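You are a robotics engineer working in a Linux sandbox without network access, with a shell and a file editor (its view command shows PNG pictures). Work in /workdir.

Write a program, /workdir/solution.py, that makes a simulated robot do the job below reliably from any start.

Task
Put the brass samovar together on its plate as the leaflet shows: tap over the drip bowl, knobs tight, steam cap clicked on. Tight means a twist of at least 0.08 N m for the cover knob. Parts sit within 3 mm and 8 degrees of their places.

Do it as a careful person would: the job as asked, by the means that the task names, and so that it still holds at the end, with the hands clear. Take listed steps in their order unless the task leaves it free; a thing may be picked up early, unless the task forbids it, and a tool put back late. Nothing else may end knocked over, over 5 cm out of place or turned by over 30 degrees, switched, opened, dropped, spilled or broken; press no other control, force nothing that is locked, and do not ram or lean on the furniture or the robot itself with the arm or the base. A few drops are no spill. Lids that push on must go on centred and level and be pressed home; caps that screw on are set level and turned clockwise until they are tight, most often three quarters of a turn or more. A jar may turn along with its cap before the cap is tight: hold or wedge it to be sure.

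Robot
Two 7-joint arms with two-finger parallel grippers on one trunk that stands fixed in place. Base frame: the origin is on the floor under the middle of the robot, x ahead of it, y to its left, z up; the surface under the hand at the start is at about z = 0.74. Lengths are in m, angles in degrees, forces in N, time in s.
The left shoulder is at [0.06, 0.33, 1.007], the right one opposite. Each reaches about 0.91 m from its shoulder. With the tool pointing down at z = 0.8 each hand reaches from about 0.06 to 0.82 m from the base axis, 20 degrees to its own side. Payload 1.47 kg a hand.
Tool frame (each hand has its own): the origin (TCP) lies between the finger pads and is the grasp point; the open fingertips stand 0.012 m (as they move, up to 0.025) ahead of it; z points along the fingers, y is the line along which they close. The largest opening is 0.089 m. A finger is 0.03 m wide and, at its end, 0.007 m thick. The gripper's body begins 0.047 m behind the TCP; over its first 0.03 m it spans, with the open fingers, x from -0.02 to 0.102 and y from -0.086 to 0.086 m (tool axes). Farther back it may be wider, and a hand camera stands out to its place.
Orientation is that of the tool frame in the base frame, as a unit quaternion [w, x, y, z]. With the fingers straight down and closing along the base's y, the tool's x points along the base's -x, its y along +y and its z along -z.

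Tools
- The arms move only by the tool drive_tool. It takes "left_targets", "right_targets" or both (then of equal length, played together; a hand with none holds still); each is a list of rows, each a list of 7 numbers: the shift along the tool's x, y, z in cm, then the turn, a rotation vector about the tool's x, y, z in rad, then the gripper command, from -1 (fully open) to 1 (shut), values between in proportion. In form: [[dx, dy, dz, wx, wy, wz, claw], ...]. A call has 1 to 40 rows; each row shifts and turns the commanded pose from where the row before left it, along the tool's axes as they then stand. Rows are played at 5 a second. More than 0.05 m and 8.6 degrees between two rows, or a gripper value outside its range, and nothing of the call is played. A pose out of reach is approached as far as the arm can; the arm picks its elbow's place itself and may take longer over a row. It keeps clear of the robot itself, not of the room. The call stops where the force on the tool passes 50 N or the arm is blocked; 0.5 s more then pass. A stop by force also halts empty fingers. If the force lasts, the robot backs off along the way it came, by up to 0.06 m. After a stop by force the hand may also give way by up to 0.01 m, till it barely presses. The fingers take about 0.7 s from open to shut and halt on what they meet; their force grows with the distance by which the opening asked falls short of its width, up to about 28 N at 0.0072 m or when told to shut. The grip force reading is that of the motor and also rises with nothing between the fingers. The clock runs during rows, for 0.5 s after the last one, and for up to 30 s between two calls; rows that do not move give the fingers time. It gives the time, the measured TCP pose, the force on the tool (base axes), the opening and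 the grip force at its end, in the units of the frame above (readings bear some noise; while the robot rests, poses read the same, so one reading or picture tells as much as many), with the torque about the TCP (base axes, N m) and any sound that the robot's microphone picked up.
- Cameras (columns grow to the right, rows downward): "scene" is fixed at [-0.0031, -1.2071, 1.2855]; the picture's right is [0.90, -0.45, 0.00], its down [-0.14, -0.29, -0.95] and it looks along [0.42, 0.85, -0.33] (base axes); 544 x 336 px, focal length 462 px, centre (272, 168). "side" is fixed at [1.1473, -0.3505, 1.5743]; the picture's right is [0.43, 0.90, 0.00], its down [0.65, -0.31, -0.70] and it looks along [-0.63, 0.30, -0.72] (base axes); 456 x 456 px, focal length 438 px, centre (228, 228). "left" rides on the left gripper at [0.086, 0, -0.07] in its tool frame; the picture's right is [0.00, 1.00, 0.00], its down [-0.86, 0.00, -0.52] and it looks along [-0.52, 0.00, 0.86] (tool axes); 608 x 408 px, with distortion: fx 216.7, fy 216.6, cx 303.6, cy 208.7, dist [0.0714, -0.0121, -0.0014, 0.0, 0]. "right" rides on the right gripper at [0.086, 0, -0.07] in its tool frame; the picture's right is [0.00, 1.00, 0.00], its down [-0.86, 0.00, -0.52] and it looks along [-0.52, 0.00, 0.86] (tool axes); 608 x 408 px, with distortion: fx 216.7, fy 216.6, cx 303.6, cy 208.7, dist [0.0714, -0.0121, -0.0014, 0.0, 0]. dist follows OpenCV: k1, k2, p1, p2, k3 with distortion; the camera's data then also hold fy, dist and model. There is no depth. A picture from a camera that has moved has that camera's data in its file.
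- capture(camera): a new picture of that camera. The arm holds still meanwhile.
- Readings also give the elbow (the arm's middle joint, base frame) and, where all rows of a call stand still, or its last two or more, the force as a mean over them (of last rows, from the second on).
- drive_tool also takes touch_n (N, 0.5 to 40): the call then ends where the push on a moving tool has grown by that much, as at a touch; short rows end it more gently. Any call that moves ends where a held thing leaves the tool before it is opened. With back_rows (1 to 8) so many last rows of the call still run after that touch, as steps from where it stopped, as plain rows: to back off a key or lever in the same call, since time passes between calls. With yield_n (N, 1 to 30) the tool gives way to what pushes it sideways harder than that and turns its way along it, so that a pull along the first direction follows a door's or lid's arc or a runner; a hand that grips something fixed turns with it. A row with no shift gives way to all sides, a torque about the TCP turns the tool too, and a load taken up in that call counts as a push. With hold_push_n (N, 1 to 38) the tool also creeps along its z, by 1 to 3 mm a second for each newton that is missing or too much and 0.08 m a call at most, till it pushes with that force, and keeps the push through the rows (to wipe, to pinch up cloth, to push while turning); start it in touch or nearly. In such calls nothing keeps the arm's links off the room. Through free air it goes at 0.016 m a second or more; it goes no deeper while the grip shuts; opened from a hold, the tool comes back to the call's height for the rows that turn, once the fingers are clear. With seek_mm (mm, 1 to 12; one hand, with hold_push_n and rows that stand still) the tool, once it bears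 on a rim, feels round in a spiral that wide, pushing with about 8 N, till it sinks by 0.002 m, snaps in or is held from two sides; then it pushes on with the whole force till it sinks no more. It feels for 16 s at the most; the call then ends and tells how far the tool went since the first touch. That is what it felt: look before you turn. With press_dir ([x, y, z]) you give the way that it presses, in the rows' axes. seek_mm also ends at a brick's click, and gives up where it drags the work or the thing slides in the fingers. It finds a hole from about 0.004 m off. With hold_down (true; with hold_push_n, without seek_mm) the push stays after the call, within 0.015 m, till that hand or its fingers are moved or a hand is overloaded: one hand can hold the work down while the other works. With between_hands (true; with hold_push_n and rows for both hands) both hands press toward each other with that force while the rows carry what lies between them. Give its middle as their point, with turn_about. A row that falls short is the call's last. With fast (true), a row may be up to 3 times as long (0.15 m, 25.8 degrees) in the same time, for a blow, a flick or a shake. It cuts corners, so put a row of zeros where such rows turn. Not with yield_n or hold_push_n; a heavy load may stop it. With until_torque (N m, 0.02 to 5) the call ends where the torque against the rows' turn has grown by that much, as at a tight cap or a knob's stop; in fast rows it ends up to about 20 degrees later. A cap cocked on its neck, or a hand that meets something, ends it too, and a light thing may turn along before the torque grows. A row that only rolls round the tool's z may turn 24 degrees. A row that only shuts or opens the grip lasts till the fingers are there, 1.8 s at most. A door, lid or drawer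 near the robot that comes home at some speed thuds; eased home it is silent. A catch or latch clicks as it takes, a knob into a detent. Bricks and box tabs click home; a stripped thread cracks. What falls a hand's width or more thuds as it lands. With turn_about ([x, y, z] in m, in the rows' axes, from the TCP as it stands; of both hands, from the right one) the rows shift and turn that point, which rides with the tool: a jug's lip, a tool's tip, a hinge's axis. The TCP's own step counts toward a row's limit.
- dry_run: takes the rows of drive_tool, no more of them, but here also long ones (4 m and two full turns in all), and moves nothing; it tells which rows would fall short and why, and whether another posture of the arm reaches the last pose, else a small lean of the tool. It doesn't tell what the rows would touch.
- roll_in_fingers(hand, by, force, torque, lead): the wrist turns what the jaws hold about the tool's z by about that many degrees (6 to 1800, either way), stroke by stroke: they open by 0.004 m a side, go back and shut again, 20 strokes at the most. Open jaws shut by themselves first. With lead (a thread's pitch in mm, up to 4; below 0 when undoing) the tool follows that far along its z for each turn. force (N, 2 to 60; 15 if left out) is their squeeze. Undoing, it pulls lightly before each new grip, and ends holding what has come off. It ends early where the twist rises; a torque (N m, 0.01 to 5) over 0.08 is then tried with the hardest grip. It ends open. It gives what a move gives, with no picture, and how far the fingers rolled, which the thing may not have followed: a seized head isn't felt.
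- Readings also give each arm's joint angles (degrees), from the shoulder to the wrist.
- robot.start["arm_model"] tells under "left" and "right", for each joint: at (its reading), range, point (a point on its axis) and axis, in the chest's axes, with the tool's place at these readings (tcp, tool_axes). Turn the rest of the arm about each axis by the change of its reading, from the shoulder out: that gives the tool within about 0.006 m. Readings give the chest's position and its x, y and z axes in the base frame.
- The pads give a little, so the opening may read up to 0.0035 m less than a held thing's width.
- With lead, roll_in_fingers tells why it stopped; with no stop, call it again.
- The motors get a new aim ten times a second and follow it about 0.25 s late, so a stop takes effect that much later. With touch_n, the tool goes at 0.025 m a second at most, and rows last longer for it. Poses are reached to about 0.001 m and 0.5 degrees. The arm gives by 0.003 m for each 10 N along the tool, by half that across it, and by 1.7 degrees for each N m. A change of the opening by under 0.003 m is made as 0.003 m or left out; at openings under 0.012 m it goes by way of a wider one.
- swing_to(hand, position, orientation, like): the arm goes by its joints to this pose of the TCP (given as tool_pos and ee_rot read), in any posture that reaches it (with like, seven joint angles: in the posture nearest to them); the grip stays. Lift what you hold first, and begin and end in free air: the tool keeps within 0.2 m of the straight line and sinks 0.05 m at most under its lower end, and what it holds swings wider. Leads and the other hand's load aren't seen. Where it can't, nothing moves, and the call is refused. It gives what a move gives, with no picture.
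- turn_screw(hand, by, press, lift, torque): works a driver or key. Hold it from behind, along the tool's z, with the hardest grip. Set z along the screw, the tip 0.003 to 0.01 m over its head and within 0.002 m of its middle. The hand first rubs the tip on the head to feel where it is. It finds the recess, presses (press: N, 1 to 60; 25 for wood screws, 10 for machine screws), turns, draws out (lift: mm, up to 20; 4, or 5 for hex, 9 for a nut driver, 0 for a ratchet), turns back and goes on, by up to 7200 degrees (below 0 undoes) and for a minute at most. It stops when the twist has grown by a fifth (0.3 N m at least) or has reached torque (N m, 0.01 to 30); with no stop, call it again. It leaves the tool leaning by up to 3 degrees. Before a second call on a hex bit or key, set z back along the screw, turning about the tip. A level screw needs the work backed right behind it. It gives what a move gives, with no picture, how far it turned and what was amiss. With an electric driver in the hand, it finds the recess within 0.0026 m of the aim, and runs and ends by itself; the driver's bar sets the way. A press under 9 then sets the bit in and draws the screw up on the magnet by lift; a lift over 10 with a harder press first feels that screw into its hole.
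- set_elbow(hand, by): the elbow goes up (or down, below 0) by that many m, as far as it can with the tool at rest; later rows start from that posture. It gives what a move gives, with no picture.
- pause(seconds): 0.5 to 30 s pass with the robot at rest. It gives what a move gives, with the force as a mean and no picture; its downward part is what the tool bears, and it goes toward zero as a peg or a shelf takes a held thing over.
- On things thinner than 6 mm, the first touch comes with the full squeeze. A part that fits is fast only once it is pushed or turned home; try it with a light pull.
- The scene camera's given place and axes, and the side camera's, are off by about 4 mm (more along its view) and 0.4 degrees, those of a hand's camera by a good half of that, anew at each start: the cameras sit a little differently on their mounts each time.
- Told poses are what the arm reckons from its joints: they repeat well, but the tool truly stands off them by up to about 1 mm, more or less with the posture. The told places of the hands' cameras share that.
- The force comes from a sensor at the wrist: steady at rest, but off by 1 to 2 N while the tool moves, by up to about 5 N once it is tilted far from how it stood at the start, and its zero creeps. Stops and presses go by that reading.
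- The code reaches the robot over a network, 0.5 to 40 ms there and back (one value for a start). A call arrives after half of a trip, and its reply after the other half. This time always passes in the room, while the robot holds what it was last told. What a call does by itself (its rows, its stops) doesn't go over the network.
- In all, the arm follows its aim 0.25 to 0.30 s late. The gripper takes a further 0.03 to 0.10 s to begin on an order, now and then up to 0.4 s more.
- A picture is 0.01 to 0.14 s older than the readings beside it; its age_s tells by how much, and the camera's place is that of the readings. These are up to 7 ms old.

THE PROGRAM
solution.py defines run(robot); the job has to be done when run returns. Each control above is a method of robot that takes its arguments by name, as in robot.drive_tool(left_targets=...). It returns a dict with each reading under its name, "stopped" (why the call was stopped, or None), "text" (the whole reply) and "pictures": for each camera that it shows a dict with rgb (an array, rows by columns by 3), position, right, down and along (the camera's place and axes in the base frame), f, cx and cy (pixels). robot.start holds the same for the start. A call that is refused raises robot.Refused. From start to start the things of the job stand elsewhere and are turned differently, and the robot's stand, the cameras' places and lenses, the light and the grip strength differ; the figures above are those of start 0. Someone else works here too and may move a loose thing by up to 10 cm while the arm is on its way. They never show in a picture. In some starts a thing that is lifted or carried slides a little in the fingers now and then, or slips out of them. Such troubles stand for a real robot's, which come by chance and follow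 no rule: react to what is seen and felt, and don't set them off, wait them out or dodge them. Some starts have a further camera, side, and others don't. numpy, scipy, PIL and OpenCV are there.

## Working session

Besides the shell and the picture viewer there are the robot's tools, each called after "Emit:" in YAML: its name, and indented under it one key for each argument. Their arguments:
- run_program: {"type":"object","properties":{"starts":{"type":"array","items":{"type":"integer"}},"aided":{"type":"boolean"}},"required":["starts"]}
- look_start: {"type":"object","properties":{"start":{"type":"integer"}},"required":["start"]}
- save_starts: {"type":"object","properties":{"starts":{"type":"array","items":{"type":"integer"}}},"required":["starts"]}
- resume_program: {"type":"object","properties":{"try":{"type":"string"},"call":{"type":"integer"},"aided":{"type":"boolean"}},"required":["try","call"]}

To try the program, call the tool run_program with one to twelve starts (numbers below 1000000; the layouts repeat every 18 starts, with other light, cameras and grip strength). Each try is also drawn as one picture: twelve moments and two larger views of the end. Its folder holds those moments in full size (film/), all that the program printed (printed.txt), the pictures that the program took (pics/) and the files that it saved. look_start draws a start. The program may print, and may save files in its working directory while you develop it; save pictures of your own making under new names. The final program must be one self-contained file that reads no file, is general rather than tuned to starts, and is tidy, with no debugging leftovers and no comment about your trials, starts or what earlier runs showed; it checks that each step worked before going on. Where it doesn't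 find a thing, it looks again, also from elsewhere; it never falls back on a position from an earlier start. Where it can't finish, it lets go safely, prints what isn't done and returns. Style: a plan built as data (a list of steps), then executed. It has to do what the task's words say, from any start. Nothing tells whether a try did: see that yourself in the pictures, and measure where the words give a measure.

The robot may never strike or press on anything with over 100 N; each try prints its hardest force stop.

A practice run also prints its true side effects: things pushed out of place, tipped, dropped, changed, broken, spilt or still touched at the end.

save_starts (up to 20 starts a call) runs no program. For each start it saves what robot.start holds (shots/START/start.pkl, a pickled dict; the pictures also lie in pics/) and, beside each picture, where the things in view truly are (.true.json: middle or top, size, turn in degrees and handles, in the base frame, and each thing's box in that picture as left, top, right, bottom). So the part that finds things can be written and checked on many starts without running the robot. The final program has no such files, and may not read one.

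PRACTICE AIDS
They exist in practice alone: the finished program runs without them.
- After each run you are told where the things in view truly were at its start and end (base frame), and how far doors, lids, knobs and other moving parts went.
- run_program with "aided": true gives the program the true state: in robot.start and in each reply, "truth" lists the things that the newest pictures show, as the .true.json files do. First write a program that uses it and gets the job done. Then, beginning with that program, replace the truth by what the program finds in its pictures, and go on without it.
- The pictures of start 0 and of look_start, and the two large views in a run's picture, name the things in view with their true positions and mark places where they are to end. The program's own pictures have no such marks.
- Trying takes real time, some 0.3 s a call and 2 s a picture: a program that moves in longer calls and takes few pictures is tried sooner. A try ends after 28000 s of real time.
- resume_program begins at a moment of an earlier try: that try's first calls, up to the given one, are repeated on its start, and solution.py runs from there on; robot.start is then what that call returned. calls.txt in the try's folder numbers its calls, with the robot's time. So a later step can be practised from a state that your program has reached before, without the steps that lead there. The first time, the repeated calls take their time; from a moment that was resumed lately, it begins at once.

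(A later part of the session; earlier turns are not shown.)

```bash
cd /workdir; cat src/h_holds.py src/i_survey.py src/j_plan.py
```

```text
# ---------------------------------------------------------------- ways to take hold of a part

@dataclass(eq=False)
class Hold:
    """The pads on two sides of a centre in the part, closing along across (millimetres and degrees).
    depths: from the fingertips back to the centre; offsets: from the pads' middle line to the centre;
    leans: of the tool about across, 0 being from above; azimuths: turns of all this about the part's z;
    skews: by how much the closing pads may have to square the part up. A hold that costs over 3 is a last resort,
    and a frail one bears the part only while it stays tilted as it lies."""
    centre: tuple
    width: float
    depths: tuple
    leans: range = range(-90, 91, 15)
    offsets: tuple = (0,)
    azimuths: range = (0,)
    skews: tuple = (0,)
    across: tuple = (0, 1, 0)
    play: float = 5
    cost: float = 0
    frail: bool = False

    @property
    def gap(self):
        return min((self.width + 2 * self.play) * MM, OPEN)

    @cache
    def grips(self, kind):
        """Where the part has room between the open fingers: the tool's poses in the part's frame
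        before and after they close, and the costs."""
        found, centre = [], np.array(self.centre) * MM
        sides, down = (1, -1) if kind.turns == 1 or self.across[2] else (1,), -X if self.across[2] else -Z
        for azimuth, lean, side, depth, offset, skew in product(self.azimuths, self.leans, sides, self.depths,
                                                                self.offsets, self.skews):
            pads = turn(Z, azimuth) @ frame(side * np.array(self.across), apply(turn(self.across, lean), down), centre)
            back = shift(-offset * MM, 0, depth * MM - fingertip(self.width * MM))
            cost = self.cost + (wrap(lean) / 45) ** 2 + abs(depth - self.depths[0]) / 6 + (offset / 10) ** 2 + abs(skew) / 10
            found.append((pads @ turn(X, skew) @ back, pads @ back, cost))
        tools, held, costs = map(np.array, zip(*found))
        hand = hand_balls(round(self.gap, 3))
        clear = (kind.shape.distance(apply_each(tools, hand[:, :3])) - hand[:, 3]).min(1) > 0.0008
        return tools[clear], held[clear], costs[clear]


HALF_ROUND, ROUND = range(0, 180, 15), range(0, 360, 15)
HOLDS = {
    'foot': [Hold((0, 0, 49), 54, (12,), play=7), Hold((0, 0, 29), 48, (10, 5), range(-135, 136, 15), cost=4)],
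    'bowl': [Hold((0, 0, 27), 72, (10, 6), play=7), Hold((0, 0, 3), 42.8, (4, 2), range(110, 251, 10), (0, -8, 8), cost=4)],
    'tank': [Hold((0, 57.4, 125), 5, (28, 17), range(-10, 11, 10), azimuths=ROUND, play=7),
             Hold((0, 57.4, 115), 5, (14,), (-45, -35, -25, 25, 35, 45), azimuths=ROUND, play=7, cost=4),
             Hold((0, 66, 95.7), 23, (5,), (-90,), azimuths=(0, 180), across=(1, 0, 0), play=3.5, cost=4, frail=True),
             Hold((0, 66, 95.7), 23, (4, 2, 0), range(-135, -44, 15), (0, -8, 8), (0, 180), across=(1, 0, 0), play=3.5, cost=4, frail=True),
             Hold((-89, 0, 50), 18.8, (8, 4), range(-150, 1, 15), (0, -7, 7), play=4, cost=4, frail=True)],
    'handle': [Hold((20.7, 0, 26.6), 50, (7, 4.5, 2.5), range(-180, 180, 5), (0, -6, 6, -11, 11), play=4),
               Hold((0, 0, 15), 15.4, (6, 2), range(-180, 180, 10), (0, -5, 5, -10, 10), play=3.5, cost=4),
               Hold((0, 0, 5), 15.4, (6, 3), range(120, 241, 10), (0, -6, 6, -11, 11), play=3.5, cost=4),
               Hold((0, 0, 15), 15.4, (4,), range(-180, 180, 15), (0, -8, 8), skews=(-25, -15, 15, 25), play=7, cost=4)],
    'lever': [Hold((0, 0, 39), 5.4, (3, 0, -2), offsets=(0, -8, 8), across=(1, 0, 0), play=3.5),
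              Hold((0, 0, 33), 29.2, (4, 2.5), range(-130, 131, 10), (0, -7, 7, -11.5, 11.5), play=4, cost=4),
              Hold((0, 0, 19.7), 16, (4, 2.5), range(-140, 141, 10), (0, -7, 7, -11.5, 11.5), play=3, cost=4)],
    'tube': [Hold((0, 0, height), 40, (12,), range(-135, 136, 15), cost=cost)
             for height, cost in ((118, 0), (130, 1), (85, 2), (55, 4))],
    'cover': [Hold((0, 0, 18), 49.4, (5.5, 3, 0), range(-30, 31, 10), (0, -8, 8), HALF_ROUND)],
    'cap': [Hold((0, 0, 10), 17, (6, 3), offsets=(0, -5, 5, -9, 9), play=4),
            Hold((0, 0, 8), 17, (4, 2), range(-180, 180, 15), (-9, 9, -13, 13), play=2.5, cost=4),
            Hold((0, 0, 10.5), 21, (5, 3), (0,), (0, -6, 6, -11, 11), across=(0, 0, 1), play=3, cost=4)],
    'knob': [Hold((0, 0, 21), 21, (8, 5, 2), offsets=(0, -5, 5, -9, 9), play=4),
             Hold((0, 0, 21), 21, (4, 2), range(-180, 180, 15), (-9, 9, -13, 13), play=2.5, cost=4),
             Hold((0, 0, 6), 12.6, (4, 2), range(-180, 180, 15), (-10, 10, -13, 13), play=2.5, cost=4),
             Hold((0, 0, 15), 30, (6, 3), (0,), (0, -6, 6, -11, 11), across=(0, 0, 1), play=3, cost=4)],
    'crown': [Hold((0, 0, 29.5), 60, (9, 5), play=6), Hold((0, 0, 6), 48, (7, 4), range(90, 271, 15), cost=4)],
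    'pot': [Hold((0, 0, 63.5), 51.2, (4, 1), range(-30, 31, 10), (0, -8, 8), HALF_ROUND),
            Hold((0, 0, 34), 82.6, (8,), range(-75, 76, 15), azimuths=(-30, -15, 0, 15, 30), across=(1, 0, 0), cost=2),
            Hold((0, 0, 34), 82.6, (8,), range(-180, 180, 15), azimuths=range(-45, 46, 15), across=(1, 0, 0), cost=4)],
    'lid': [Hold((0, 0, 25), 14.6, (7, 4), offsets=(0, -7, 7)), Hold((0, 0, 8.5), 48, (5, 2), cost=2)]}

# The leans about its y in which a part is set down to be taken anew, where that is not just upright.
LAYS = {'handle': (43, 60, 75, 90, 105), 'lever': (100, 0), 'tube': (0, 90), 'cap': (0, 90), 'knob': (0, 90), 'crown': (0, 76)}

BACK = 0.05


@dataclass
class Stations:
    """Places where one arm can take or leave a part: for each the grip's number, the part's pose, the postures
    there, drawn back from the part and lifted with it, and a cost."""
    grip: np.ndarray
    at: np.ndarray
    joints: np.ndarray
    back: np.ndarray
    lifted: np.ndarray
    cost: np.ndarray


def roomy_grips(room, thing, at, grips, hold, lift):
    """The grips that leave room to come in open, to close and to lift: numbers, part poses, clearances."""
    if not thing.kind.turns and 1 < tilt_of(at) < 179:
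        at = frame(np.cross(Z, at[:3, 2]), at[:3, 2], at[:3, 3])
    ats = at @ thing.kind.symmetries
    numbers, ats = np.repeat(np.arange(len(grips)), len(ats)), np.tile(ats, (len(grips), 1, 1))
    hand = hand_balls(round(hold.gap, 3))
    above = ((ats @ grips[numbers])[:, 2] @ np.c_[hand[:, :3], np.ones(len(hand))].T - hand[:, 3]).min(1, initial=9) > room.table
    numbers, ats, least = numbers[above], ats[above], np.full(above.sum(), 0.005)
    closed = [(hold.width * MM, 0, height) for height in np.linspace(0, lift, 4)]
    for gap, back, height in closed + [(hold.gap, back, 0) for back in (0, 0.012, 0.03, BACK)]:
        tools = shift(Z * height) @ ats @ grips[numbers] @ shift(0, 0, -back)
        least = np.minimum(least, room.hand_room(tools, gap, [thing]))
        numbers, ats, least = (values[least > 0.0009] for values in (numbers, ats, least))
    return numbers, ats, least


def stations(arm, thing, grips, roomy, lift):
    """Those of the roomy grips at which this arm keeps clear and moves well, while the other one rests."""
    numbers, ats, least = roomy
    tools = ats @ grips[numbers]
    near = np.flatnonzero(np.linalg.norm(tools[:, :3, 3] - 0.2 * tools[:, :3, 2] - arm.shoulder, axis=1) < 0.8)
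    if not len(near):
        return Stations(near, np.zeros((0, 4, 4)), *np.zeros((3, 0, 7)), near)
    joints, which = arm.chain.solve(tools[near], 3)
    which = near[which]
    back, good = arm.chain.follow(joints, tools[which] @ shift(0, 0, -BACK))
    lifted, liftable = arm.chain.follow(joints, shift(Z * lift) @ tools[which])
    good &= liftable & (np.maximum(abs(back - joints), abs(lifted - joints)).max(1, initial=0) < 35)
    resting = arm.other.body(arm.other.rest)
    for postures in (joints, back):
        good[good] = arm.limb_clearance(postures[good], resting, [thing]) > 0.015
    which = which[good]
    return Stations(numbers[which], ats[which], joints[good], back[good], lifted[good],
                    arm.chain.strain(joints[good]) + 0.003 / least[which])


@dataclass
class Transfer:
    """How one arm takes a part so that it can leave it as wanted."""
    cost: float
    arm: Arm
    hold: Hold
    grip: np.ndarray
    at: np.ndarray
    back: np.ndarray
    held: np.ndarray = None
    rise: float = 0


def transfers(arms, thing, rise, goal, lift):
    """Ways to take a thing, raise it by rise, and lower it by lift to the goal pose; the cheapest first."""
    found = []
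    for hold in HOLDS[thing.kind.name]:
        if found and hold.cost > 3 or hold.frail and (tilt_of(thing.at) < 25 or thing.at[2, :3] @ goal[2, :3] < 0.99):
            continue
        grips, held, costs = hold.grips(thing.kind)
        taking = roomy_grips(arms[0].room, thing, thing.at, grips, hold, rise)
        usable = np.unique(taking[0])
        numbers, ats, least = roomy_grips(arms[0].room, thing, goal, held[usable], hold, lift)
        leaving = usable[numbers], ats, least
        for arm in arms:
            takes = stations(arm, thing, grips, [values[np.isin(taking[0], leaving[0])] for values in taking], rise)
            leaves = stations(arm, thing, held, [values[np.isin(leaving[0], takes.grip)] for values in leaving], lift)
            for number in np.unique(leaves.grip):
                i, j = np.flatnonzero(takes.grip == number), np.flatnonzero(leaves.grip == number)
                onward = cdist(takes.lifted[i], leaves.lifted[j], 'cityblock', w=JOINT_EFFORT) + leaves.cost[j]
                total = costs[number] + takes.cost[i] + onward.min(1) + arm.effort(takes.back[i]) / 2
                found += [Transfer(total[k], arm, hold, grips[number], takes.at[i[k]], takes.back[i[k]], held[number], rise)
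                          for k in np.argsort(total)[:3]]
    return sorted(found, key=lambda transfer: transfer.cost)


# ---- pressing the cap, and turning a knob while the other hand steadies the cover

PRESS = Hold((0, 0, 21), 0, (-1.5,), (0, -10, 10), play=0), Hold((0, 0, 11), 17, (4,), offsets=(0, -5, 5), play=4)
TWIST = Hold((0, 0, 23), 21, (5,), (0, -15, 15, -30, 30, -45, 45, -60, 60), play=2)
STEADY = {name: Hold((0, 0, height), width, (5,), (-90, -75, -60, 60, 75, 90), (0, -5, 5, -9, 9), play=4)
          for name, height, width in (('knob', 21, 21), ('cap', 11, 17))}
NOTCH = 15


def holds_in_place(arm, thing, hold):
    """The ways for an arm to take hold of a thing that stays where it is, and the postures at the thing."""
    grips, _, costs = hold.grips(thing.kind)
    found = stations(arm, thing, grips, roomy_grips(arm.room, thing, thing.at, grips, hold, 0), 0)
    costs = costs[found.grip] + found.cost
    order = np.argsort(costs)
    return [Transfer(costs[k], arm, hold, grips[found.grip[k]], found.at[k], found.back[k]) for k in order], found.joints[order]


def longest_stroke(arm, knob):
    """The best clockwise swing of this hand round an upright knob: its first hold, and its postures a NOTCH apart."""
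    ways, joints = holds_in_place(arm, knob, TWIST)
    if not ways:
        return None, joints
    tools, resting = np.array([way.at @ way.grip for way in ways]), arm.other.body(arm.other.rest)
    trails, lengths, live = [joints], np.zeros(len(ways)), np.arange(len(ways))
    for count in range(1, 22):
        turned = turn(Z, -NOTCH * count, knob.middle) @ tools[live]
        joints, good = arm.chain.follow(trails[-1][live], turned)
        good &= (arm.room.hand_room(turned, TWIST.gap, [knob]) > 0.0005) & (abs(joints - trails[-1][live]).max(1, initial=0) < 30)
        good[good] = arm.limb_clearance(joints[good], resting, [knob]) > 0.012
        trails.append(trails[-1].copy())
        trails[-1][live], live = joints, live[good]
        lengths[live] += 1
    best = np.argmin([way.cost + 150 / (length + 0.1) for way, length in zip(ways, lengths)])
    return ways[best], np.array(trails)[:int(lengths[best]) + 1, best]


def twists(arm, knob, anchors):
    """Ways for this arm to turn a knob in strokes while the other one holds one of the anchors:
    the cost, this arm's hold, the stroke's angle, the anchor, and the other arm's hold."""
    def sparse(body):
        return body[(body[:, 3] > 0.005) | (np.arange(len(body)) % 5 == 0)]

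    first, postures = longest_stroke(arm, knob)
    if len(postures) < 5:
        return []
    sweep, found = np.array([sparse(arm.body(joints)) for joints in postures]), []
    for anchor in anchors:
        ways, joints = holds_in_place(arm.other, anchor, STEADY[anchor.kind.name])
        for way, posture in list(zip(ways, joints))[:300]:
            others = np.r_[sparse(arm.other.body(posture)), sparse(arm.other.body(way.back))]
            blocked = np.flatnonzero(np.r_[True, ball_clearance(sweep[..., :3], sweep[0, :, 3], others) < 0.018, True])
            start, length = blocked[np.diff(blocked).argmax()], np.diff(blocked).max() - 2
            if length > 3:
                found.append((first.cost + way.cost + 150 / length, start, length, anchor, way))
    chosen = []
    for cost, start, length, anchor, way in sorted(found, key=lambda entry: entry[0])[:40]:
        at = turn(Z, -NOTCH * start, knob.middle) @ first.at
        back = arm.chain.follow(postures[start][None], (at @ first.grip @ shift(0, 0, -BACK))[None])[0][0]
        chosen.append((cost, Transfer(cost, arm, TWIST, first.grip, at, back), NOTCH * length, anchor, way))
    return chosen
# ---------------------------------------------------------------- knowing where things are

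# The parts in the order in which they are looked for: the big ones first.
LOOSE = ('tank', 'pot', 'tube', 'cover', 'foot', 'bowl', 'crown', 'lid', 'handle', 'handle', 'lever', 'knob', 'knob', 'cap')

# The board's middle in the plate's frame.
BOARD_MIDDLE = -0.05 * X

# Where the cameras go for the survey, from the board's middle: eye x, target x, y to the arm's side, height.
SURVEY = ((-0.13, -0.09, 0.37, 0.3), (-0.13, -0.09, 0.12, 0.3), (-0.02, 0.07, 0.12, 0.3), (0.04, 0.22, 0.12, 0.34),
          (0.04, 0.22, 0.37, 0.34), (-0.02, 0.07, 0.37, 0.3))


class Bench:
    """Both arms, the room, and the means to find things in it."""

    def __init__(self, robot):
        self.link, self.room = Link(robot), Room()
        self.arms = left, right = [Arm(self.link, self.room, side) for side in ('left', 'right')]
        left.other, right.other = right, left
        self.board, self.leaflet, self.plate = (Thing(name, KINDS[name]) for name in ('board', 'leaflet', 'plate'))
        self.loose = [Thing(f'{name} {LOOSE[:k].count(name) + 1}', KINDS[name]) for k, name in enumerate(LOOSE)]
        self.room.things = [self.board, self.leaflet, self.plate, *self.loose]

    def point(self, arm, eye, target):
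        """Bring the arm's camera to eye, looking at target; whether that could be done."""
        rolls = np.array([0, 10, -10, 25, -25, 50, -50])
        joints, which = arm.chain.solve(np.array([arm.aimed(eye, target, apply(turn(Z, roll), X)) for roll in rolls]), 10)
        return arm.reach_any(joints, abs(rolls[which]) / 10) is not None

    def park(self, arm):
        """Bring an arm to its rest; the other one goes first if it is in the way and has nothing to do."""
        if not arm.retire() and not (arm.other.claw < 1 and arm.other.retire() and arm.retire()):
            raise Setback(f'no free way for the {arm.side} arm to its rest')

    def find_plate(self, views):
        plate = Thing('plate', self.plate.kind)
        if search_fixture(plate, views, (0.36, -0.22, self.room.table + 0.012), (0.8, 0.26), (-8, 0, 8), self.room.known(plate)) < 0.3:
            raise Setback('the plate was not found')
        self.plate.at = plate.at

    def set_up(self):
        """Raise the arms, calibrate their cameras, and find the plate, the board and the leaflet."""
        views = []
        for arm in self.arms[::-1]:
            pictures = [self.link.robot.start['pictures'][arm.side]]
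            if self.point(arm, (0.36, 0.3 * arm.outward, 1.2), (0.55, 0.2 * arm.outward, 0.75)):
                pictures.append(arm.picture())
            arm.camera.mount = calibrate_mount(pictures)
            views += [arm.view(picture) for picture in pictures[1:]]
        self.find_plate(views)
        self.board.at = self.plate.at @ shift(BOARD_MIDDLE)
        fit({self.board: belief((0.005, 0.005, 0.0003), (0.02, 0.02, 1))}, views, (), (8, 5, 3, 2))
        middle = self.board.at[:3, 3]
        self.room.counter = middle[1] + 0.61
        for view in views:
            wood = apply(self.board.at, np.array(list(product(np.linspace(-0.16, 0.16, 12), np.linspace(-0.4, 0.4, 30), [0]))))
            view.camera.wood = np.median(sample(view.rgb, view.project(wood[view.sees(wood)])), 0)
        search_fixture(self.leaflet, views, middle + (0.24, -0.35, -0.012), middle + (0.42, -0.16, 0), range(-15, 16, 5))
        return views

    def sweep(self, raised=0):
        """Views of the whole work place; the arms end at rest."""
        views, middle = [], self.board.at[:3, 3]
        for arm in self.arms[::-1]:
            for eye, target, side, height in SURVEY:
                y = side * arm.outward
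                if self.point(arm, middle + (eye, y - raised * arm.outward, height + raised), middle + (target, y, 0)):
                    views.append(arm.view())
            self.park(arm)
        return views

    def bounds(self):
        return self.board.at[:3, 3] + (-0.21, -0.58, -0.012), self.board.at[:3, 3] + (0.42, 0.57, 0)

    def nearer_arm(self, place):
        return min(self.arms, key=lambda arm: np.linalg.norm(arm.shoulder - place))

    def look(self, arm, points, reach, elevations, unlike=(), through=()):
        """A view of these points by this arm's camera, else by the other one's, while the other arm rests."""
        for arm in (arm, arm.other):
            self.park(arm.other)
            view = arm.look_at(points, reach, elevations, [view.eye for view in unlike], through)
            if view is not None:
                return [view]
        return []

    def look_around(self, place):
        """Views of the surface round a place from three sides."""
        points, views = np.array([*place[:2], self.room.table + 0.02]) + 0.1 * COMPASS[::7] * (1, 1, 0), []
        for _ in range(3):
            views += self.look(self.nearer_arm(place), points, 0.28, (58, 45, 75), views)
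        return views

    def appraise(self, thing, views):
        return merit(thing, views, self.room, close=True)

    def examine(self, thing, arm=None):
        """Look closely at a loose thing from two or three sides and fit it anew: whether it is there, and the views."""
        views, radius = [], thing.kind.core.shape.radius
        for needed, hopeless in ((np.inf, 0.3), (0.53, 0.37), (0.44, 0.44)):
            views += self.look(arm or self.nearer_arm(thing.middle), thing.marks(), 0.13 + 1.2 * thing.kind.shape.radius,
                               (50, 35, 65, 80), views, [thing])
            if not views:
                break
            refine(thing, views, self.room)
            sure = self.appraise(thing, views)
            if sure < 0.65 or len(views) > 1 and tilt_of(thing.at) > 5:
                rival = Thing(thing.name, thing.kind, identify(thing, views, [thing.middle], self.room, 0.012 + radius / 2)[1])
                thing.at = self.way_round(rival, thing.at) if self.appraise(rival, views) > sure else thing.at
                sure = self.appraise(thing, views)
            if sure > needed:
                return True, views
            if sure < hopeless:
                break
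        return False, views

    def way_round(self, thing, before):
        """The thing's pose; the tube, whose ends look alike, keeps as its top the end that was or is up or outermost."""
        if thing.kind.name != 'tube':
            return thing.at
        top = 3 * Z + (unit(thing.middle - self.board.middle) if before is None else before[:3, 2])
        return thing.at if thing.at[:3, 2] @ top > 0 else thing.at @ turn(X, 180, thing.kind.shape.middle)

    def hunt(self, thing, views, low, high):
        """Examine the likeliest places for a lost thing; the close views that bear it out, or None."""
        views = list(views)
        for _ in range(3):
            sure, thing.at = search(thing, views, self.room, low, high)
            if sure < 0.25:
                break
            thing.at = self.way_round(thing, thing.last)
            there, close = self.examine(thing)
            if there:
                return close
            views += close
        thing.at = None
        return None

    def find(self, thing):
        """Look for a lost thing near where it was last, then everywhere; close views of it."""
        low, high = self.bounds()
        close = None
        if thing.last is not None:
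            place, reach = apply(thing.last, thing.kind.shape.middle), np.array([0.17, 0.17, 1])
            close = self.hunt(thing, self.look_around(place), np.maximum(low, place - reach), np.minimum(high, place + reach))
        for raised in (0, 0.07):
            close = close or self.hunt(thing, self.sweep(raised), low, high)
        if not close:
            self.room.missing.add(thing)
            raise Setback(f'the {thing.name} was not found')
        self.room.missing.discard(thing)
        return close

    def survey(self):
        """Find all the parts."""
        views = self.set_up() + self.sweep()
        for thing in self.loose:
            sure, thing.at = search(thing, views, self.room, *self.bounds())
            thing.at = self.way_round(thing, None) if sure > 0.55 else None
        fit({self.plate: belief((0.004, 0.004, 0.0003), (0.05, 0.05, 1))}, best_views(views, self.plate.middle, 6), self.room.known())
        # The plate shows more sharply than the board, on which it has a fixed place.
        self.board.at[:2, 3] = apply(self.plate.at, BOARD_MIDDLE)[:2]
        for thing in self.loose:
            if thing.at is None:
                self.hunt(thing, views, *self.bounds())
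# ---------------------------------------------------------------- the plan

@dataclass(eq=False)
class Seat:
    """Where a part goes. at: its pose on the base. In millimetres: depth, how far it sinks in; lift, from how high
    it comes; short, how far above the seat it is let go; proud, how far above it stays until pressed or turned.
    push: the force (N) with which it may be helped in; guide: what it has to go over, if not the base."""
    part: str
    base: str
    at: np.ndarray
    depth: float
    lift: float
    short: float = 0
    proud: float = 0
    push: float = 0
    guide: str = None


# The cover goes on a little anticlockwise (degrees), since tightening the knobs takes it along.
LEAD = 1.5

SEATS = {
    'foot': Seat('foot', 'plate', placed(0, 0, 3.6), 4.5, 20, push=9),
    'drip bowl': Seat('bowl', 'plate', placed(-110, 0, 3.6), 4.5, 20, push=7),
    'tank': Seat('tank', 'foot', placed(0, 0, 38), 12, 28, push=8),
    'tap lever': Seat('lever', 'tank', placed(-89, 0, 40.5), 18, 32, short=5),
    'left handle': Seat('handle', 'tank', placed(0, 65.5, 88.4) @ turn(Z, 90), 17.6, 32),
    'right handle': Seat('handle', 'tank', placed(0, -65.5, 88.4) @ turn(Z, -90), 17.6, 32),
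    'fire tube': Seat('tube', 'tank', placed(0, 0, 22), 11.5, 118, push=7),
    'cover': Seat('cover', 'tank', placed(0, 0, 120) @ turn(Z, LEAD), 5, 54, push=7, guide='fire tube'),
    'steam cap': Seat('cap', 'cover', placed(-43.3, 0, 10.6), 6.7, 20, proud=1.6, push=6),
    'left knob': Seat('knob', 'cover', placed(0, 46.5, 9.4), 11, 24, proud=4.9, push=6),
    'right knob': Seat('knob', 'cover', placed(0, -46.5, 9.4), 11, 24, proud=4.9, push=6),
    'crown': Seat('crown', 'fire tube', placed(0, 0, 128), 12, 26, push=6),
    'teapot': Seat('pot', 'crown', placed(0, 0, 26), 10, 24, push=6),
    'teapot top': Seat('lid', 'teapot', placed(0, 0, 61), 7, 20, push=4)}

# Each step is a method of the Fitter and its arguments.
PLAN = [('survey',), ('clear',),
        ('put', 'foot'), ('put', 'drip bowl'),
        ('put', 'tank'),
        ('put', 'tap lever'), ('put', 'left handle'), ('put', 'right handle'),
        ('put', 'fire tube'),
        ('put', 'cover'),
        ('put', 'steam cap'), ('click', 'steam cap'),
        ('put', 'left knob'), ('put', 'right knob'), ('tighten', 'left knob'), ('tighten', 'right knob'),
        ('put', 'crown'),
        ('put', 'teapot'),
        ('put', 'teapot top'),
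        ('inspect',)]

TRIES = 9
PITCH = 0.8 * MM
TURNS = 8
TIGHT = 0.08
```

```bash
cd /workdir; cat src/k_mover.py
```

```text
# ---------------------------------------------------------------- moving one part

SHADOW = 0.11
FLAT, STACKED = belief((0.002, 0.002, 0.0003), (0.05, 0.05, 0.7)), belief((0.0015, 0.0015, 0.0005), (0.3, 0.3, 1))
NUDGES = np.array([(0, 0, 0), (0, 0, 0), (1, 0, 0), (-1, 0, 0), (0, 1, 0), (0, -1, 0)]) * MM


def nearest_alike(kind, at, wanted):
    """Of the poses in which a part looks as it does at at, the one nearest to wanted."""
    relative = inverse(at) @ wanted
    angle = np.degrees(np.arctan2(relative[1, 0] - relative[0, 1], relative[0, 0] + relative[1, 1]))
    return at @ turn(Z, angle - wrap(angle, 360 / kind.turns) if kind.turns else angle)


class Mover(Bench):
    """Takes parts and lowers them into seats. seated: the things in their seats; tried: the holds used so far."""

    def __init__(self, robot):
        super().__init__(robot)
        self.seated = {'board': self.board, 'plate': self.plate}
        self.tried = []

    def goal(self, seat):
        at = self.seated[seat.base].at @ seat.at
        if seat.guide:
            guide = self.seated[seat.guide]
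            at = shift((apply(guide.at, Z * guide.kind.shape.high[2]) - at[:3, 3]) * (1, 1, 0)) @ at
        return at

    def riders(self, name):
        """The parts that sit on this one beside its axis."""
        return [self.seated[other] for other, seat in SEATS.items()
                if other in self.seated and seat.base == name and seat.at[:2, 3].any()]

    def follow(self, name, views, scope):
        """Keep track of a part in its seat that may have turned by so much, and of its riders."""
        if self.seated[name].kind.body:
            spin_about_axis(self.seated[name], views, self.room.known(), scope, self.riders(name))

    # ---- choosing a way

    def staleness(self, way):
        """What it costs that this hold is like one that has been tried."""
        tool = way.at @ way.grip
        return sum(3 for arm, old in self.tried if arm is way.arm and distance(old, tool) < 0.02 and angle_between(old, tool) < 25)

    def transfers(self, thing, seat):
        goal = self.goal(seat)
        rise = max(0.04, seat.lift * MM) if np.linalg.norm((thing.at - goal)[:2, 3]) < 0.06 else 0.04
        found = transfers(self.arms, thing, rise, shift(Z * seat.short * MM) @ goal, (seat.lift - seat.short) * MM)
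        for way in found:
            way.cost += self.staleness(way)
        return sorted(found, key=lambda way: way.cost)

    def free_spots(self, thing):
        """Places on the board (its frame) with much room round them and in easy reach."""
        radius = thing.kind.core.shape.radius
        grid = np.array(list(product(np.arange(-0.14, 0.15, 0.02), np.arange(-0.38, 0.39, 0.02), [0])))
        grid = grid[(abs(grid[:, 0]) < 0.15 - radius / 2) & (abs(grid[:, 1]) > SHADOW + 0.02)]
        places = apply(self.board.at, grid)
        others = np.concatenate([apply(t.at, t.kind.skin) for t in self.room.known(thing)])
        others = others[others[:, 2] > places[0, 2] + 0.002]
        room = (cdist(places[:, :2], others[:, :2]) - 0.3 * np.minimum(others[:, 2] - places[0, 2], 0.2)).min(1) - radius
        score = 25 * np.minimum(room, 0.08) - 3 * abs(places[:, 0] - 0.5) - 2 * abs(abs(places[:, 1]) - 0.2)
        score -= np.linalg.norm(places - thing.middle, axis=1)
        score[room < -radius / 3] = -np.inf
        spots = []
        while len(spots) < 3 and score.max() > -np.inf:
            spots.append(grid[score.argmax()])
            score[np.linalg.norm(grid - spots[-1], axis=1) < 0.12] = -np.inf
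        return spots

    def lay_bys(self, thing, spot, rest):
        """Seats on the board at this spot for a thing in this rest, turned in every way that leaves it room."""
        rest = rest @ shift(-thing.kind.shape.middle)
        rest = shift(spot - Z * apply(rest, thing.kind.skin)[:, 2].min()) @ rest
        upright = tilt_of(rest) < 1
        yaws = range(0, 360, 360 if upright and not thing.kind.turns else 30)
        ats = np.array([turn(Z, yaw, spot) @ rest for yaw in yaws])
        skins = apply_each(shift(Z * 0.008) @ self.board.at @ ats, thing.kind.skin)
        roomy = self.room.clearance(skins, np.zeros(skins.shape[1]), [thing]) > 0.006
        return [Seat(thing.kind.name, 'board', at, 0, 30, short=0 if upright else 2) for at in ats[roomy]]

    def rests(self, thing):
        """The sure ways for a thing to lie, then leans from which it may topple into one, the most upright first."""
        sure = [turn(Y, tilt) for tilt in LAYS.get(thing.kind.name, (0,))]
        now, axis = pose(thing.at[:3, :3]), rotation_vector(align(thing.at[:3, 2], Z))
        return sure, [turn(axis, tilt_of(now) - tilt) @ now for tilt in (*range(30, int(tilt_of(now)) - 20, 15), tilt_of(now))]

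    def plan(self, thing, seat):
        """Where to take a thing next, to its seat (if any) or to a lay-by on the way, and the transfers that lead there."""
        ways = seat and self.transfers(thing, seat)
        if ways:
            return seat, ways
        spots, (sure, leaning), dead_ends = self.free_spots(thing), self.rests(thing), []
        for spot, rest in product(spots, sure):
            found = []
            for stop in self.lay_bys(thing, spot, rest):
                ways = self.transfers(thing, stop)
                onward = self.transfers(Thing(thing.name, thing.kind, self.goal(stop)), seat) if ways and seat else ways
                if onward:
                    found.append((ways[0].cost + onward[0].cost - 2 * np.log(len(onward)), stop, ways))
                elif ways and tilt_of(rest) < tilt_of(thing.at) - 20:
                    dead_ends.append((stop, ways))
            if found:
                return min(found, key=lambda entry: entry[0])[1:]
        if dead_ends:
            return dead_ends[0]
        for rest, spot in product(leaning, spots[:2]):
            found = [(stop, self.transfers(thing, stop)) for stop in self.lay_bys(thing, spot, rest)]
            if any(ways for _, ways in found):
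                return min(found, key=lambda entry: entry[1][0].cost if entry[1] else np.inf)
        raise Setback(f'no way to take the {thing.name}')

    # ---- taking

    def come_near(self, thing, ways):
        """Bring the open hand of the best of these ways close to the thing; the way that it took."""
        arm, hold = ways[0].arm, ways[0].hold
        ways = [way for way in ways if way.arm is arm and way.hold is hold][:60]
        arm.set_gap(hold.gap)
        number = arm.reach_any(np.array([way.back for way in ways]), np.array([2 * way.cost for way in ways]), 0.0005)
        way = ways[number or 0]
        self.tried.append((arm, way.at @ way.grip))
        if number is None:
            raise Setback(f'no free way to the {thing.name}')
        return way

    def close_in(self, thing, way):
        """Feel the last stretch forward until the thing lies between the fingers."""
        arm, tool = way.arm, nearest_alike(thing.kind, thing.at, way.at) @ way.grip
        arm.move(tool @ shift(0, 0, -way.hold.depths[0] * MM - 0.015))
        arm.glide(tool, 0.005, touch_n=4)
        if distance(arm.tool, tool) > 0.003:
            tips = [ball for ball in hand_balls(arm.gap) if ball[2] > fingertip(arm.gap) - 0.002]
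            self.room.snags += [(*apply(arm.tool, ball[:3] + 0.002 * Z), ball[3]) for ball in tips]
            raise Snag(f'the fingers met something on their way to the {thing.name}')
        self.room.snags.clear()

    def take(self, thing, ways, views):
        self.park(ways[0].arm.other)
        way = self.come_near(thing, ways)
        arm, views = way.arm, [*views, way.arm.view()]
        refine(thing, views, self.room)
        if self.appraise(thing, views[-1:]) < 0.25:
            raise Setback(f'the {thing.name} is not where it was')
        thing.at = nearest_alike(thing.kind, thing.at, way.at)
        self.close_in(thing, way)
        arm.grip(way.hold.width * MM)
        arm.load, arm.held_at = thing, arm.gap
        arm.in_hand = inverse(way.held) @ way.grip @ inverse(arm.tool) @ thing.at
        arm.in_hand[1, 3] = inverse(way.held)[1, 3]
        arm.move(shift(Z * way.rise) @ arm.aim, 0.01)
        return way

    # ---- placing

    def bring(self, arm, seat):
        """Carry the load to above its seat, turned so that the hand can lower it."""
        thing, grip = arm.load, inverse(arm.in_hand)
        ats = self.goal(seat) @ thing.kind.symmetries
        least = np.min([self.room.hand_room(shift(Z * height * MM) @ ats @ grip, arm.gap + 0.006, [thing])
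                        for height in np.linspace(seat.short + seat.proud, seat.lift, 4)], 0)
        good = least > np.clip(least.max() - 0.0005, -0.001, 0.001)
        roomy = np.zeros(good.sum(), int), shift(Z * seat.short * MM) @ ats[good], np.clip(least[good], 0.0005, 0.005)
        found = stations(arm, thing, grip[None], roomy, (seat.lift - seat.short) * MM)
        self.park(arm.other)
        if arm.reach_any(found.lifted, found.cost, 0.001) is None:
            raise Setback(f'no free way to bring the {thing.name}')

    def sight(self, arm, seat, views):
        """Fit the load, which may have slid in the fingers, and what it is to go on; how well both are borne out."""
        base = self.seated[seat.guide or seat.base]
        thing, others, expected = arm.load, self.room.known(), arm.load.at
        lever = thing.middle - apply(arm.tool, Z * (fingertip(arm.gap) - 0.007))
        firm, slid = (belief(place, angle, arm.tool[:3, :3], lever)
                      for place, angle in ((0.0004, (1.5, 1.5, 2)), ((0.003, 0.0006, 0.003), (3, 8, 3))))
        moved = Thing(thing.name, thing.kind, expected)
        fit({thing: firm}, views, others)
        if track(moved, slid, views, others) > likeness(thing, views, others) + 0.03:
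            thing.at, firm = moved.at, slid
        self.follow(seat.guide or seat.base, views, 5)
        stands = {} if base is self.board else {base: FLAT if base is self.plate else STACKED}
        fit({thing: firm, **stands}, views, others, (5, 3, 2, 2), expected)
        arm.in_hand = inverse(arm.tool) @ thing.at
        return likeness(thing, views, others), 1 if base is self.board else borne_out(base, views, others)

    def target(self, arm, seat, height):
        """The tool pose that holds the load this high (mm) over its seat."""
        return shift(Z * height * MM) @ nearest_alike(arm.load.kind, self.goal(seat), arm.load.at) @ inverse(arm.in_hand)

    def make_room(self, arm, tools):
        """Park the other arm if it is in the way of these tool poses; whether it could stay."""
        bodies = np.array([arm.body(joints) for joints in (arm.joints, *arm.postures(tools))])
        if ball_clearance(bodies[..., :3], bodies[0, :, 3], arm.other.body()).min() > 0.012:
            return True
        self.park(arm.other)
        return False

    def line_up(self, arm, seat, eyes):
        """Hold the load straight over its seat as both cameras see it, the other one from elsewhere than these eyes;
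        whether that camera still watches."""
        thing, watching = arm.load, False
        for _ in range(4):
            if watching:
                seen = arm.other.view()
            else:
                seen = seat.base != 'board' and arm.other.look_at(
                    thing.marks(0.02), 0.11 + thing.kind.shape.radius, (20, 8, 35, 50, 65), [arm.tool @ MOUNT, *eyes], [thing])
            own = arm.view()
            if min(self.sight(arm, seat, [own, seen] if seen else [own])) < 0.2 and seat.base != 'board':
                raise Setback(f'the {thing.name} or its seat is not where it was')
            hover, low = (self.target(arm, seat, height) for height in (seat.lift, seat.short + seat.proud))
            way = np.r_[arm.line(arm.tool, hover, 0.02), arm.line(hover, low, 0.02)]
            if len(arm.postures(way)) < len(way) or self.room.hand_room(way, arm.gap + 0.003, [thing]).min() < -0.001:
                self.bring(arm, seat)
                watching = False
                continue
            close = np.linalg.norm((hover @ arm.in_hand - thing.at)[:2, 3]) < 0.003 and angle_between(arm.tool, hover) < 2.5
            watching = self.make_room(arm, np.r_[way, [low @ shift(0, 0, -BACK)]] if close else way[:1]) and bool(seen)
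            arm.move(hover, 0.005)
            if close:
                eyes += [seen.eye] if seen and not eyes else []
                return watching
        raise Setback(f'the {thing.name} could not be lined up')

    def lower(self, arm, seat, nudge):
        """Let the load down until it bears; whether that is in its seat."""
        hover, near, end = (shift(nudge) @ self.target(arm, seat, height)
                            for height in (seat.lift, seat.depth + 3, seat.short or seat.proud - 5))
        slack = np.clip(seat.depth / 2, 2.3, 3)

        def excess():
            return (arm.load.at - self.goal(seat))[2, 3] / MM - seat.short - seat.proud

        if nudge.any():
            arm.move(hover)
        free = arm.support()
        stopped = arm.drive(np.r_[arm.line(hover, near, 0.005), arm.line(near, end, 0.002)], touch_n=3)
        for _ in range(12 * bool(stopped and seat.push)):
            if excess() < 1 or arm.reading('wrist_force')[2] - free > seat.push or arm.wriggle_down():
                break
        if not seat.short:
            arm.unload()
        if -slack - seat.proud < excess() < slack or seat.base == 'board':
            return True
        if seat.proud:
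            # A knob or cap that has caught would take the cover up with it.
            low = arm.aim
            arm.move(shift(Z * 0.006) @ low)
            if arm.support() < free - 0.8:
                arm.move(low)
                return True
        arm.move(hover, 0.008)
        return False

    def place(self, arm, seat):
        """Put the load into a seat, still holding it; whether the other camera watches."""
        self.bring(arm, seat)
        eyes = []
        for nudge in NUDGES:
            watching = self.line_up(arm, seat, eyes)
            if self.lower(arm, seat, nudge):
                return watching
        raise Setback(f'the {arm.load.name} would not go in')

    def let_go(self, arm, gap):
        arm.load = None
        arm.set_gap(gap)
        arm.move(arm.aim @ shift(0, 0, -BACK))

    # ---- after a setback

    def put_aside(self, arm):
        """Set the load down on the board in any way that the hand allows."""
        thing = arm.load
        self.back_off(arm)
        for rest, spot in product(sum(self.rests(thing), []), self.free_spots(thing)):
            for stop in self.lay_bys(thing, spot, rest):
                with suppress(Setback):
                    self.place(arm, stop)
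                    self.let_go(arm, min(arm.gap + 0.01, OPEN))
                if arm.load is None:
                    return

    def back_off(self, arm):
        """Move the hand away from whatever it is close to, by the freer of two ways."""
        if arm.load is None and arm.claw == 1 and arm.gap > 0.002:
            arm.set_gap(arm.gap + 0.006)
        if arm.clearance(arm.joints[None])[0] < 0.01:
            ways = [arm.line(arm.aim, end, 0.005) for end in (arm.aim @ shift(0, 0, -BACK), shift(Z * BACK) @ arm.aim)]
            ways = [way[:len(arm.postures(way))] for way in ways]
            arm.drive(max(ways, key=lambda way: np.sum(arm.clearance(arm.postures(way)) + 0.2) if len(way) else 0), touch_n=6)

    def withdraw(self):
        """Empty both hands and take them out of the way."""
        for arm in sorted(self.arms, key=lambda arm: arm.load is not None):
            with suppress(Exception):
                if arm.load is not None:
                    self.put_aside(arm)
                self.back_off(arm)
        for arm in (*self.arms, self.arms[0]):
            with suppress(Setback):
                self.park(arm)
```

```bash
cd /workdir; cat src/l_fitter.py
```

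```text
# ---------------------------------------------------------------- the steps of the plan

class Fitter(Mover):
    """Carries out the plan. done: the steps that have been carried out and still hold."""

    def __init__(self, robot):
        super().__init__(robot)
        self.done = set()

    # ---- putting a part in its seat

    def choose(self, seat):
        """The loose part that goes most easily to a seat, and the arm that is to look at it."""
        for thing in self.loose:
            if thing.at is None and thing not in self.room.missing:
                with suppress(Setback):
                    self.find(thing)
        free = [t for t in self.loose if t.kind.name == seat.part and t not in self.seated.values()]
        if all(thing.at is None for thing in free):
            self.find(free[0])
        free = sorted((t for t in free if t.at is not None), key=lambda t: distance(t.at, self.goal(seat)))
        if distance(free[0].at, self.goal(seat)) < 0.04:
            free = free[:1]
        found = [(way, thing) for thing in free for way in self.transfers(thing, seat)[:1]]
        if not found:
            return free[0], None
        way, thing = min(found, key=lambda pair: pair[0].cost)
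        return thing, way.arm

    def advance(self, thing, seat, arm=None):
        """Take a thing to its seat, or else to a lay-by; views of it if it is in its seat."""
        there, views = self.examine(thing, arm)
        if not there:
            thing.lose()
            views = self.find(thing)
        if seat and self.at_home(thing, seat, seat.proud):
            return views
        stop, ways = self.plan(thing, seat)
        way = self.take(thing, ways, views)
        watching = self.place(way.arm, stop)
        self.let_go(way.arm, way.hold.gap)
        return [arm.view() for arm in (way.arm, way.arm.other)[:1 + watching]] if stop is seat else None

    def clear(self):
        """Move the parts that lie on the plate or behind it, where the samovar will bar the way to them."""
        for thing in self.loose:
            if thing.at is not None and thing.kind.name not in ('foot', 'bowl', 'tank'):
                x, y, _ = apply(inverse(self.plate.at), thing.middle)
                if abs(y) < SHADOW and x > 0 or self.plate.kind.shape.distance(np.array([(x, y, 0)]))[0] < 0.02:
                    self.advance(thing, None)

    def put(self, name):
        seat = SEATS[name]
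        thing, arm = self.choose(seat)
        self.link.sounds.clear()
        for _ in range(5):
            if views := self.advance(thing, seat, arm):
                self.check(name, thing, views, seat.proud)
                self.seated[name] = thing
                return
        raise Setback(f'the {thing.name} could not be brought into a useful position')

    def home(self, thing, seat, proud):
        """Of the poses in the seat and up to proud (mm) above it, the one nearest to the thing."""
        goal = self.goal(seat)
        return shift(Z * np.clip((thing.at - goal)[2, 3], 0, proud * MM)) @ goal

    def at_home(self, thing, seat, proud):
        """Whether a thing is in its seat. At the right height it cannot stand close beside a deep one."""
        home = self.home(thing, seat, proud)
        off = inverse(home) @ nearest_alike(thing.kind, thing.at, home)
        return (np.hypot(*off[:2, 3]) < (0.005 if seat.depth > 6 else 0.003) and abs(off[2, 3]) < 0.003
                and tilt_of(off) < 6.5 and abs(heading(off[:3, 0])) < 5)

    def sits(self, thing, seat, proud, views):
        """Fit a part to these views; whether they show it in its seat."""
        others = self.room.known()
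        if thing.kind.body:
            spin_about_axis(thing, views, others, 8)
        fit({thing: belief((0.001, 0.001, 0.0015), (1, 1, 2))}, views, others)
        return self.at_home(thing, seat, proud) and borne_out(thing, views, others) > 0.25

    def check(self, name, thing, views, proud):
        """Make sure that a part is in its seat, with a closer look at it and its base in case of doubt."""
        seat, before = SEATS[name], thing.at
        if not self.sits(thing, seat, proud, views):
            thing.at, views = before, []
            for arm in self.arms:
                views += self.look(arm, thing.marks(), 0.12 + 1.2 * thing.kind.shape.radius, (25, 40, 10, 60), views, [thing])
            self.follow(seat.base, views, 10)
            track(thing, belief(0.002, 4), views, self.room.known())
            if not self.sits(thing, seat, proud, views):
                raise Setback(f'the {name} is not in its seat')
        home = self.home(thing, seat, proud)
        thing.at = nearest_alike(thing.kind, align(thing.at[:3, 2], Z, thing.middle) @ thing.at, home)
        thing.at = shift(Z * (home - thing.at)[2, 3]) @ thing.at

    # ---- the steam cap

    def clicked(self):
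        return any('snap' in sound or 'click' in sound for sound in self.link.sounds)

    def click(self, name):
        """Press the cap home, unless it has clicked as it was put on."""
        cap = self.seated[name]
        if not self.clicked():
            arm = self.press(cap)
            if not self.clicked():
                raise Setback(f'the {name} did not click')
            self.check(name, cap, [arm.view()], 0)

    def press(self, cap):
        """Press on the cap, with the shut fingers' tips where they reach it, harder and harder until it clicks; the arm."""
        for hold in PRESS:
            if ways := [way for arm in self.arms for way in holds_in_place(arm, cap, hold)[0]]:
                break
        else:
            raise Setback(f'no way to press the {cap.name}')
        ways.sort(key=lambda way: way.cost + self.staleness(way) + way.arm.effort(way.back))
        self.park(ways[0].arm.other)
        way = self.come_near(cap, ways)
        arm = way.arm
        self.close_in(cap, way)
        free, start = arm.reading('wrist_force')[2], arm.tool
        if hold.width:
            arm.grip(hold.width * MM)
        for _ in range(18):
            if self.clicked() or arm.reading('wrist_force')[2] - free > 20 or distance(arm.tool, start) > 0.007:
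                break
            arm.glide(shift(-Z * 0.001) @ arm.aim)
        arm.unload()
        self.let_go(arm, hold.gap)
        arm.set_gap(0.03)
        return arm

    # ---- the knobs

    def tighten(self, name):
        """Screw a knob down with one hand while the other one holds the cover by its cap or its other knob."""
        knob = self.seated[name]
        anchors = [t for t in self.seated.values() if t.kind.name in STEADY and t is not knob]
        standing, knob.at = knob.at, shift(Z * (self.goal(SEATS[name]) - knob.at)[2, 3]) @ knob.at
        for arm in self.arms:
            arm.set_gap(0.029)
        found = [twist for arm in self.arms for twist in twists(arm, knob, anchors)]
        knob.at = standing
        if not found:
            raise Setback(f'no way to turn the {name}')
        _, way, angle, anchor, steady = min(found, key=lambda t: t[0] + self.staleness(t[1]) + self.staleness(t[4]))
        arm = way.arm
        self.park(arm)
        self.come_near(anchor, [steady])
        self.come_near(knob, [way])
        self.refit(anchor)
        self.close_in(anchor, steady)
        arm.other.grip(steady.hold.width * MM)
        self.refit(knob)
        knob.at = shift(Z * (way.at - knob.at)[2, 3]) @ knob.at
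        self.close_in(knob, way)
        tight = self.wind(arm, knob.middle, angle)
        self.let_go(arm, TWIST.gap)
        self.let_go(arm.other, steady.hold.gap)
        views = [arm.view(), arm.other.view()]
        self.follow('cover', views, 8)
        self.check(name, knob, views, 0 if tight else SEATS[name].proud)
        if not tight:
            raise Setback(f'the {name} did not get tight')

    def refit(self, thing):
        """Fit a small upright part on the cover to both cameras' views."""
        fit({thing: belief(0.0015, 0.05)}, [arm.view() for arm in self.arms], self.room.known())

    def stroke(self, arm, axis, angle):
        """Grip, turn clockwise about the upright through axis, let go and turn back; the twist at the stroke's end."""
        def twist():
            return (arm.reading('moment') + np.cross(arm.tool[:3, 3] - axis, arm.reading('wrist_force')))[2]

        start = arm.aim
        step = np.clip(7 / np.sqrt(np.hypot(*start[:2, 2]) + 0.05), 8, 22)
        angles = np.linspace(0, angle, int(angle / step) + 2)
        arc = np.array([shift(-Z * PITCH * a / 360) @ turn(Z, -a, axis) @ start for a in angles])
        arm.claw = 1.0
        stopped = arm.drive(arc, fast=True)
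        strained, gripped = twist(), abs(arm.gap - TWIST.width * MM) < 0.003
        arm.set_gap(TWIST.gap)
        strained -= twist()
        if stopped or not gripped or arm.drive(arc[-2::-1], fast=True):
            raise Setback('the knob could not be turned')
        return strained

    def wind(self, arm, axis, angle):
        """Turn a knob in strokes of this angle, in short and uneven ones once it resists; whether it got tight."""
        felt, wound = [0], 0
        while wound < 360 * TURNS:
            sweep = angle if max(felt[-2:]) < 0.6 * TIGHT else 12 + 7 * len(felt) % 30
            felt.append(self.stroke(arm, axis, sweep))
            wound += sweep
            if sum(twist > 1.25 * TIGHT for twist in felt[-5:]) > 1:
                return True
        return False

    # ---- the whole

    def inspect(self):
        """Look the samovar over from both sides. An outer part that has left its seat is to be put there anew."""
        parts = {name: thing for name, thing in self.seated.items() if name in SEATS}
        points, views = np.concatenate([thing.marks()[::3] for thing in (self.plate, *parts.values())]), []
        for arm in self.arms:
            views += self.look(arm, points, 0.2 + 0.4 * np.ptp(points[:, 2]), (30, 45, 15), views, [self.plate, *parts.values()])
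        if borne_out(self.plate, views, self.room.known()) < 0.25:
            self.find_plate(views)
        for name in parts:
            self.follow(name, views, 8)
        bearing = {base for name in parts for base in (SEATS[name].base, SEATS[name].guide)}
        for name, thing in parts.items():
            if name not in bearing and borne_out(thing, views, self.room.known()) < 0.25:
                try:
                    self.check(name, thing, views, SEATS[name].proud)
                except Setback as setback:
                    print(setback)
                    del self.seated[name]
                    self.done -= {step for step in self.done if name in step}

    def work(self, plan):
        """Carry out the steps in their order, each with some tries; the steps that are left undone."""
        tries = Counter()
        while left := [step for step in plan if step not in self.done]:
            step = left[0]
            if tries[step] == TRIES:
                break
            tries[step] += 1
            try:
                getattr(self, step[0])(*step[1:])
                if all(earlier in self.done for earlier in plan[:plan.index(step)]):
                    self.done.add(step)
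                self.tried.clear()
            except Exception as setback:
                print(f"{' '.join(step)}: {setback}")
                if not isinstance(setback, Snag):
                    self.room.snags.clear()
                self.withdraw()
                if plan[0] in self.done:
                    with suppress(Exception):
                        self.inspect()
        self.withdraw()
        return left


def run(robot):
    left = Fitter(robot).work(PLAN)
    print('Not done: ' + ', '.join(' '.join(step) for step in left) if left else 'The samovar is put together.')
```

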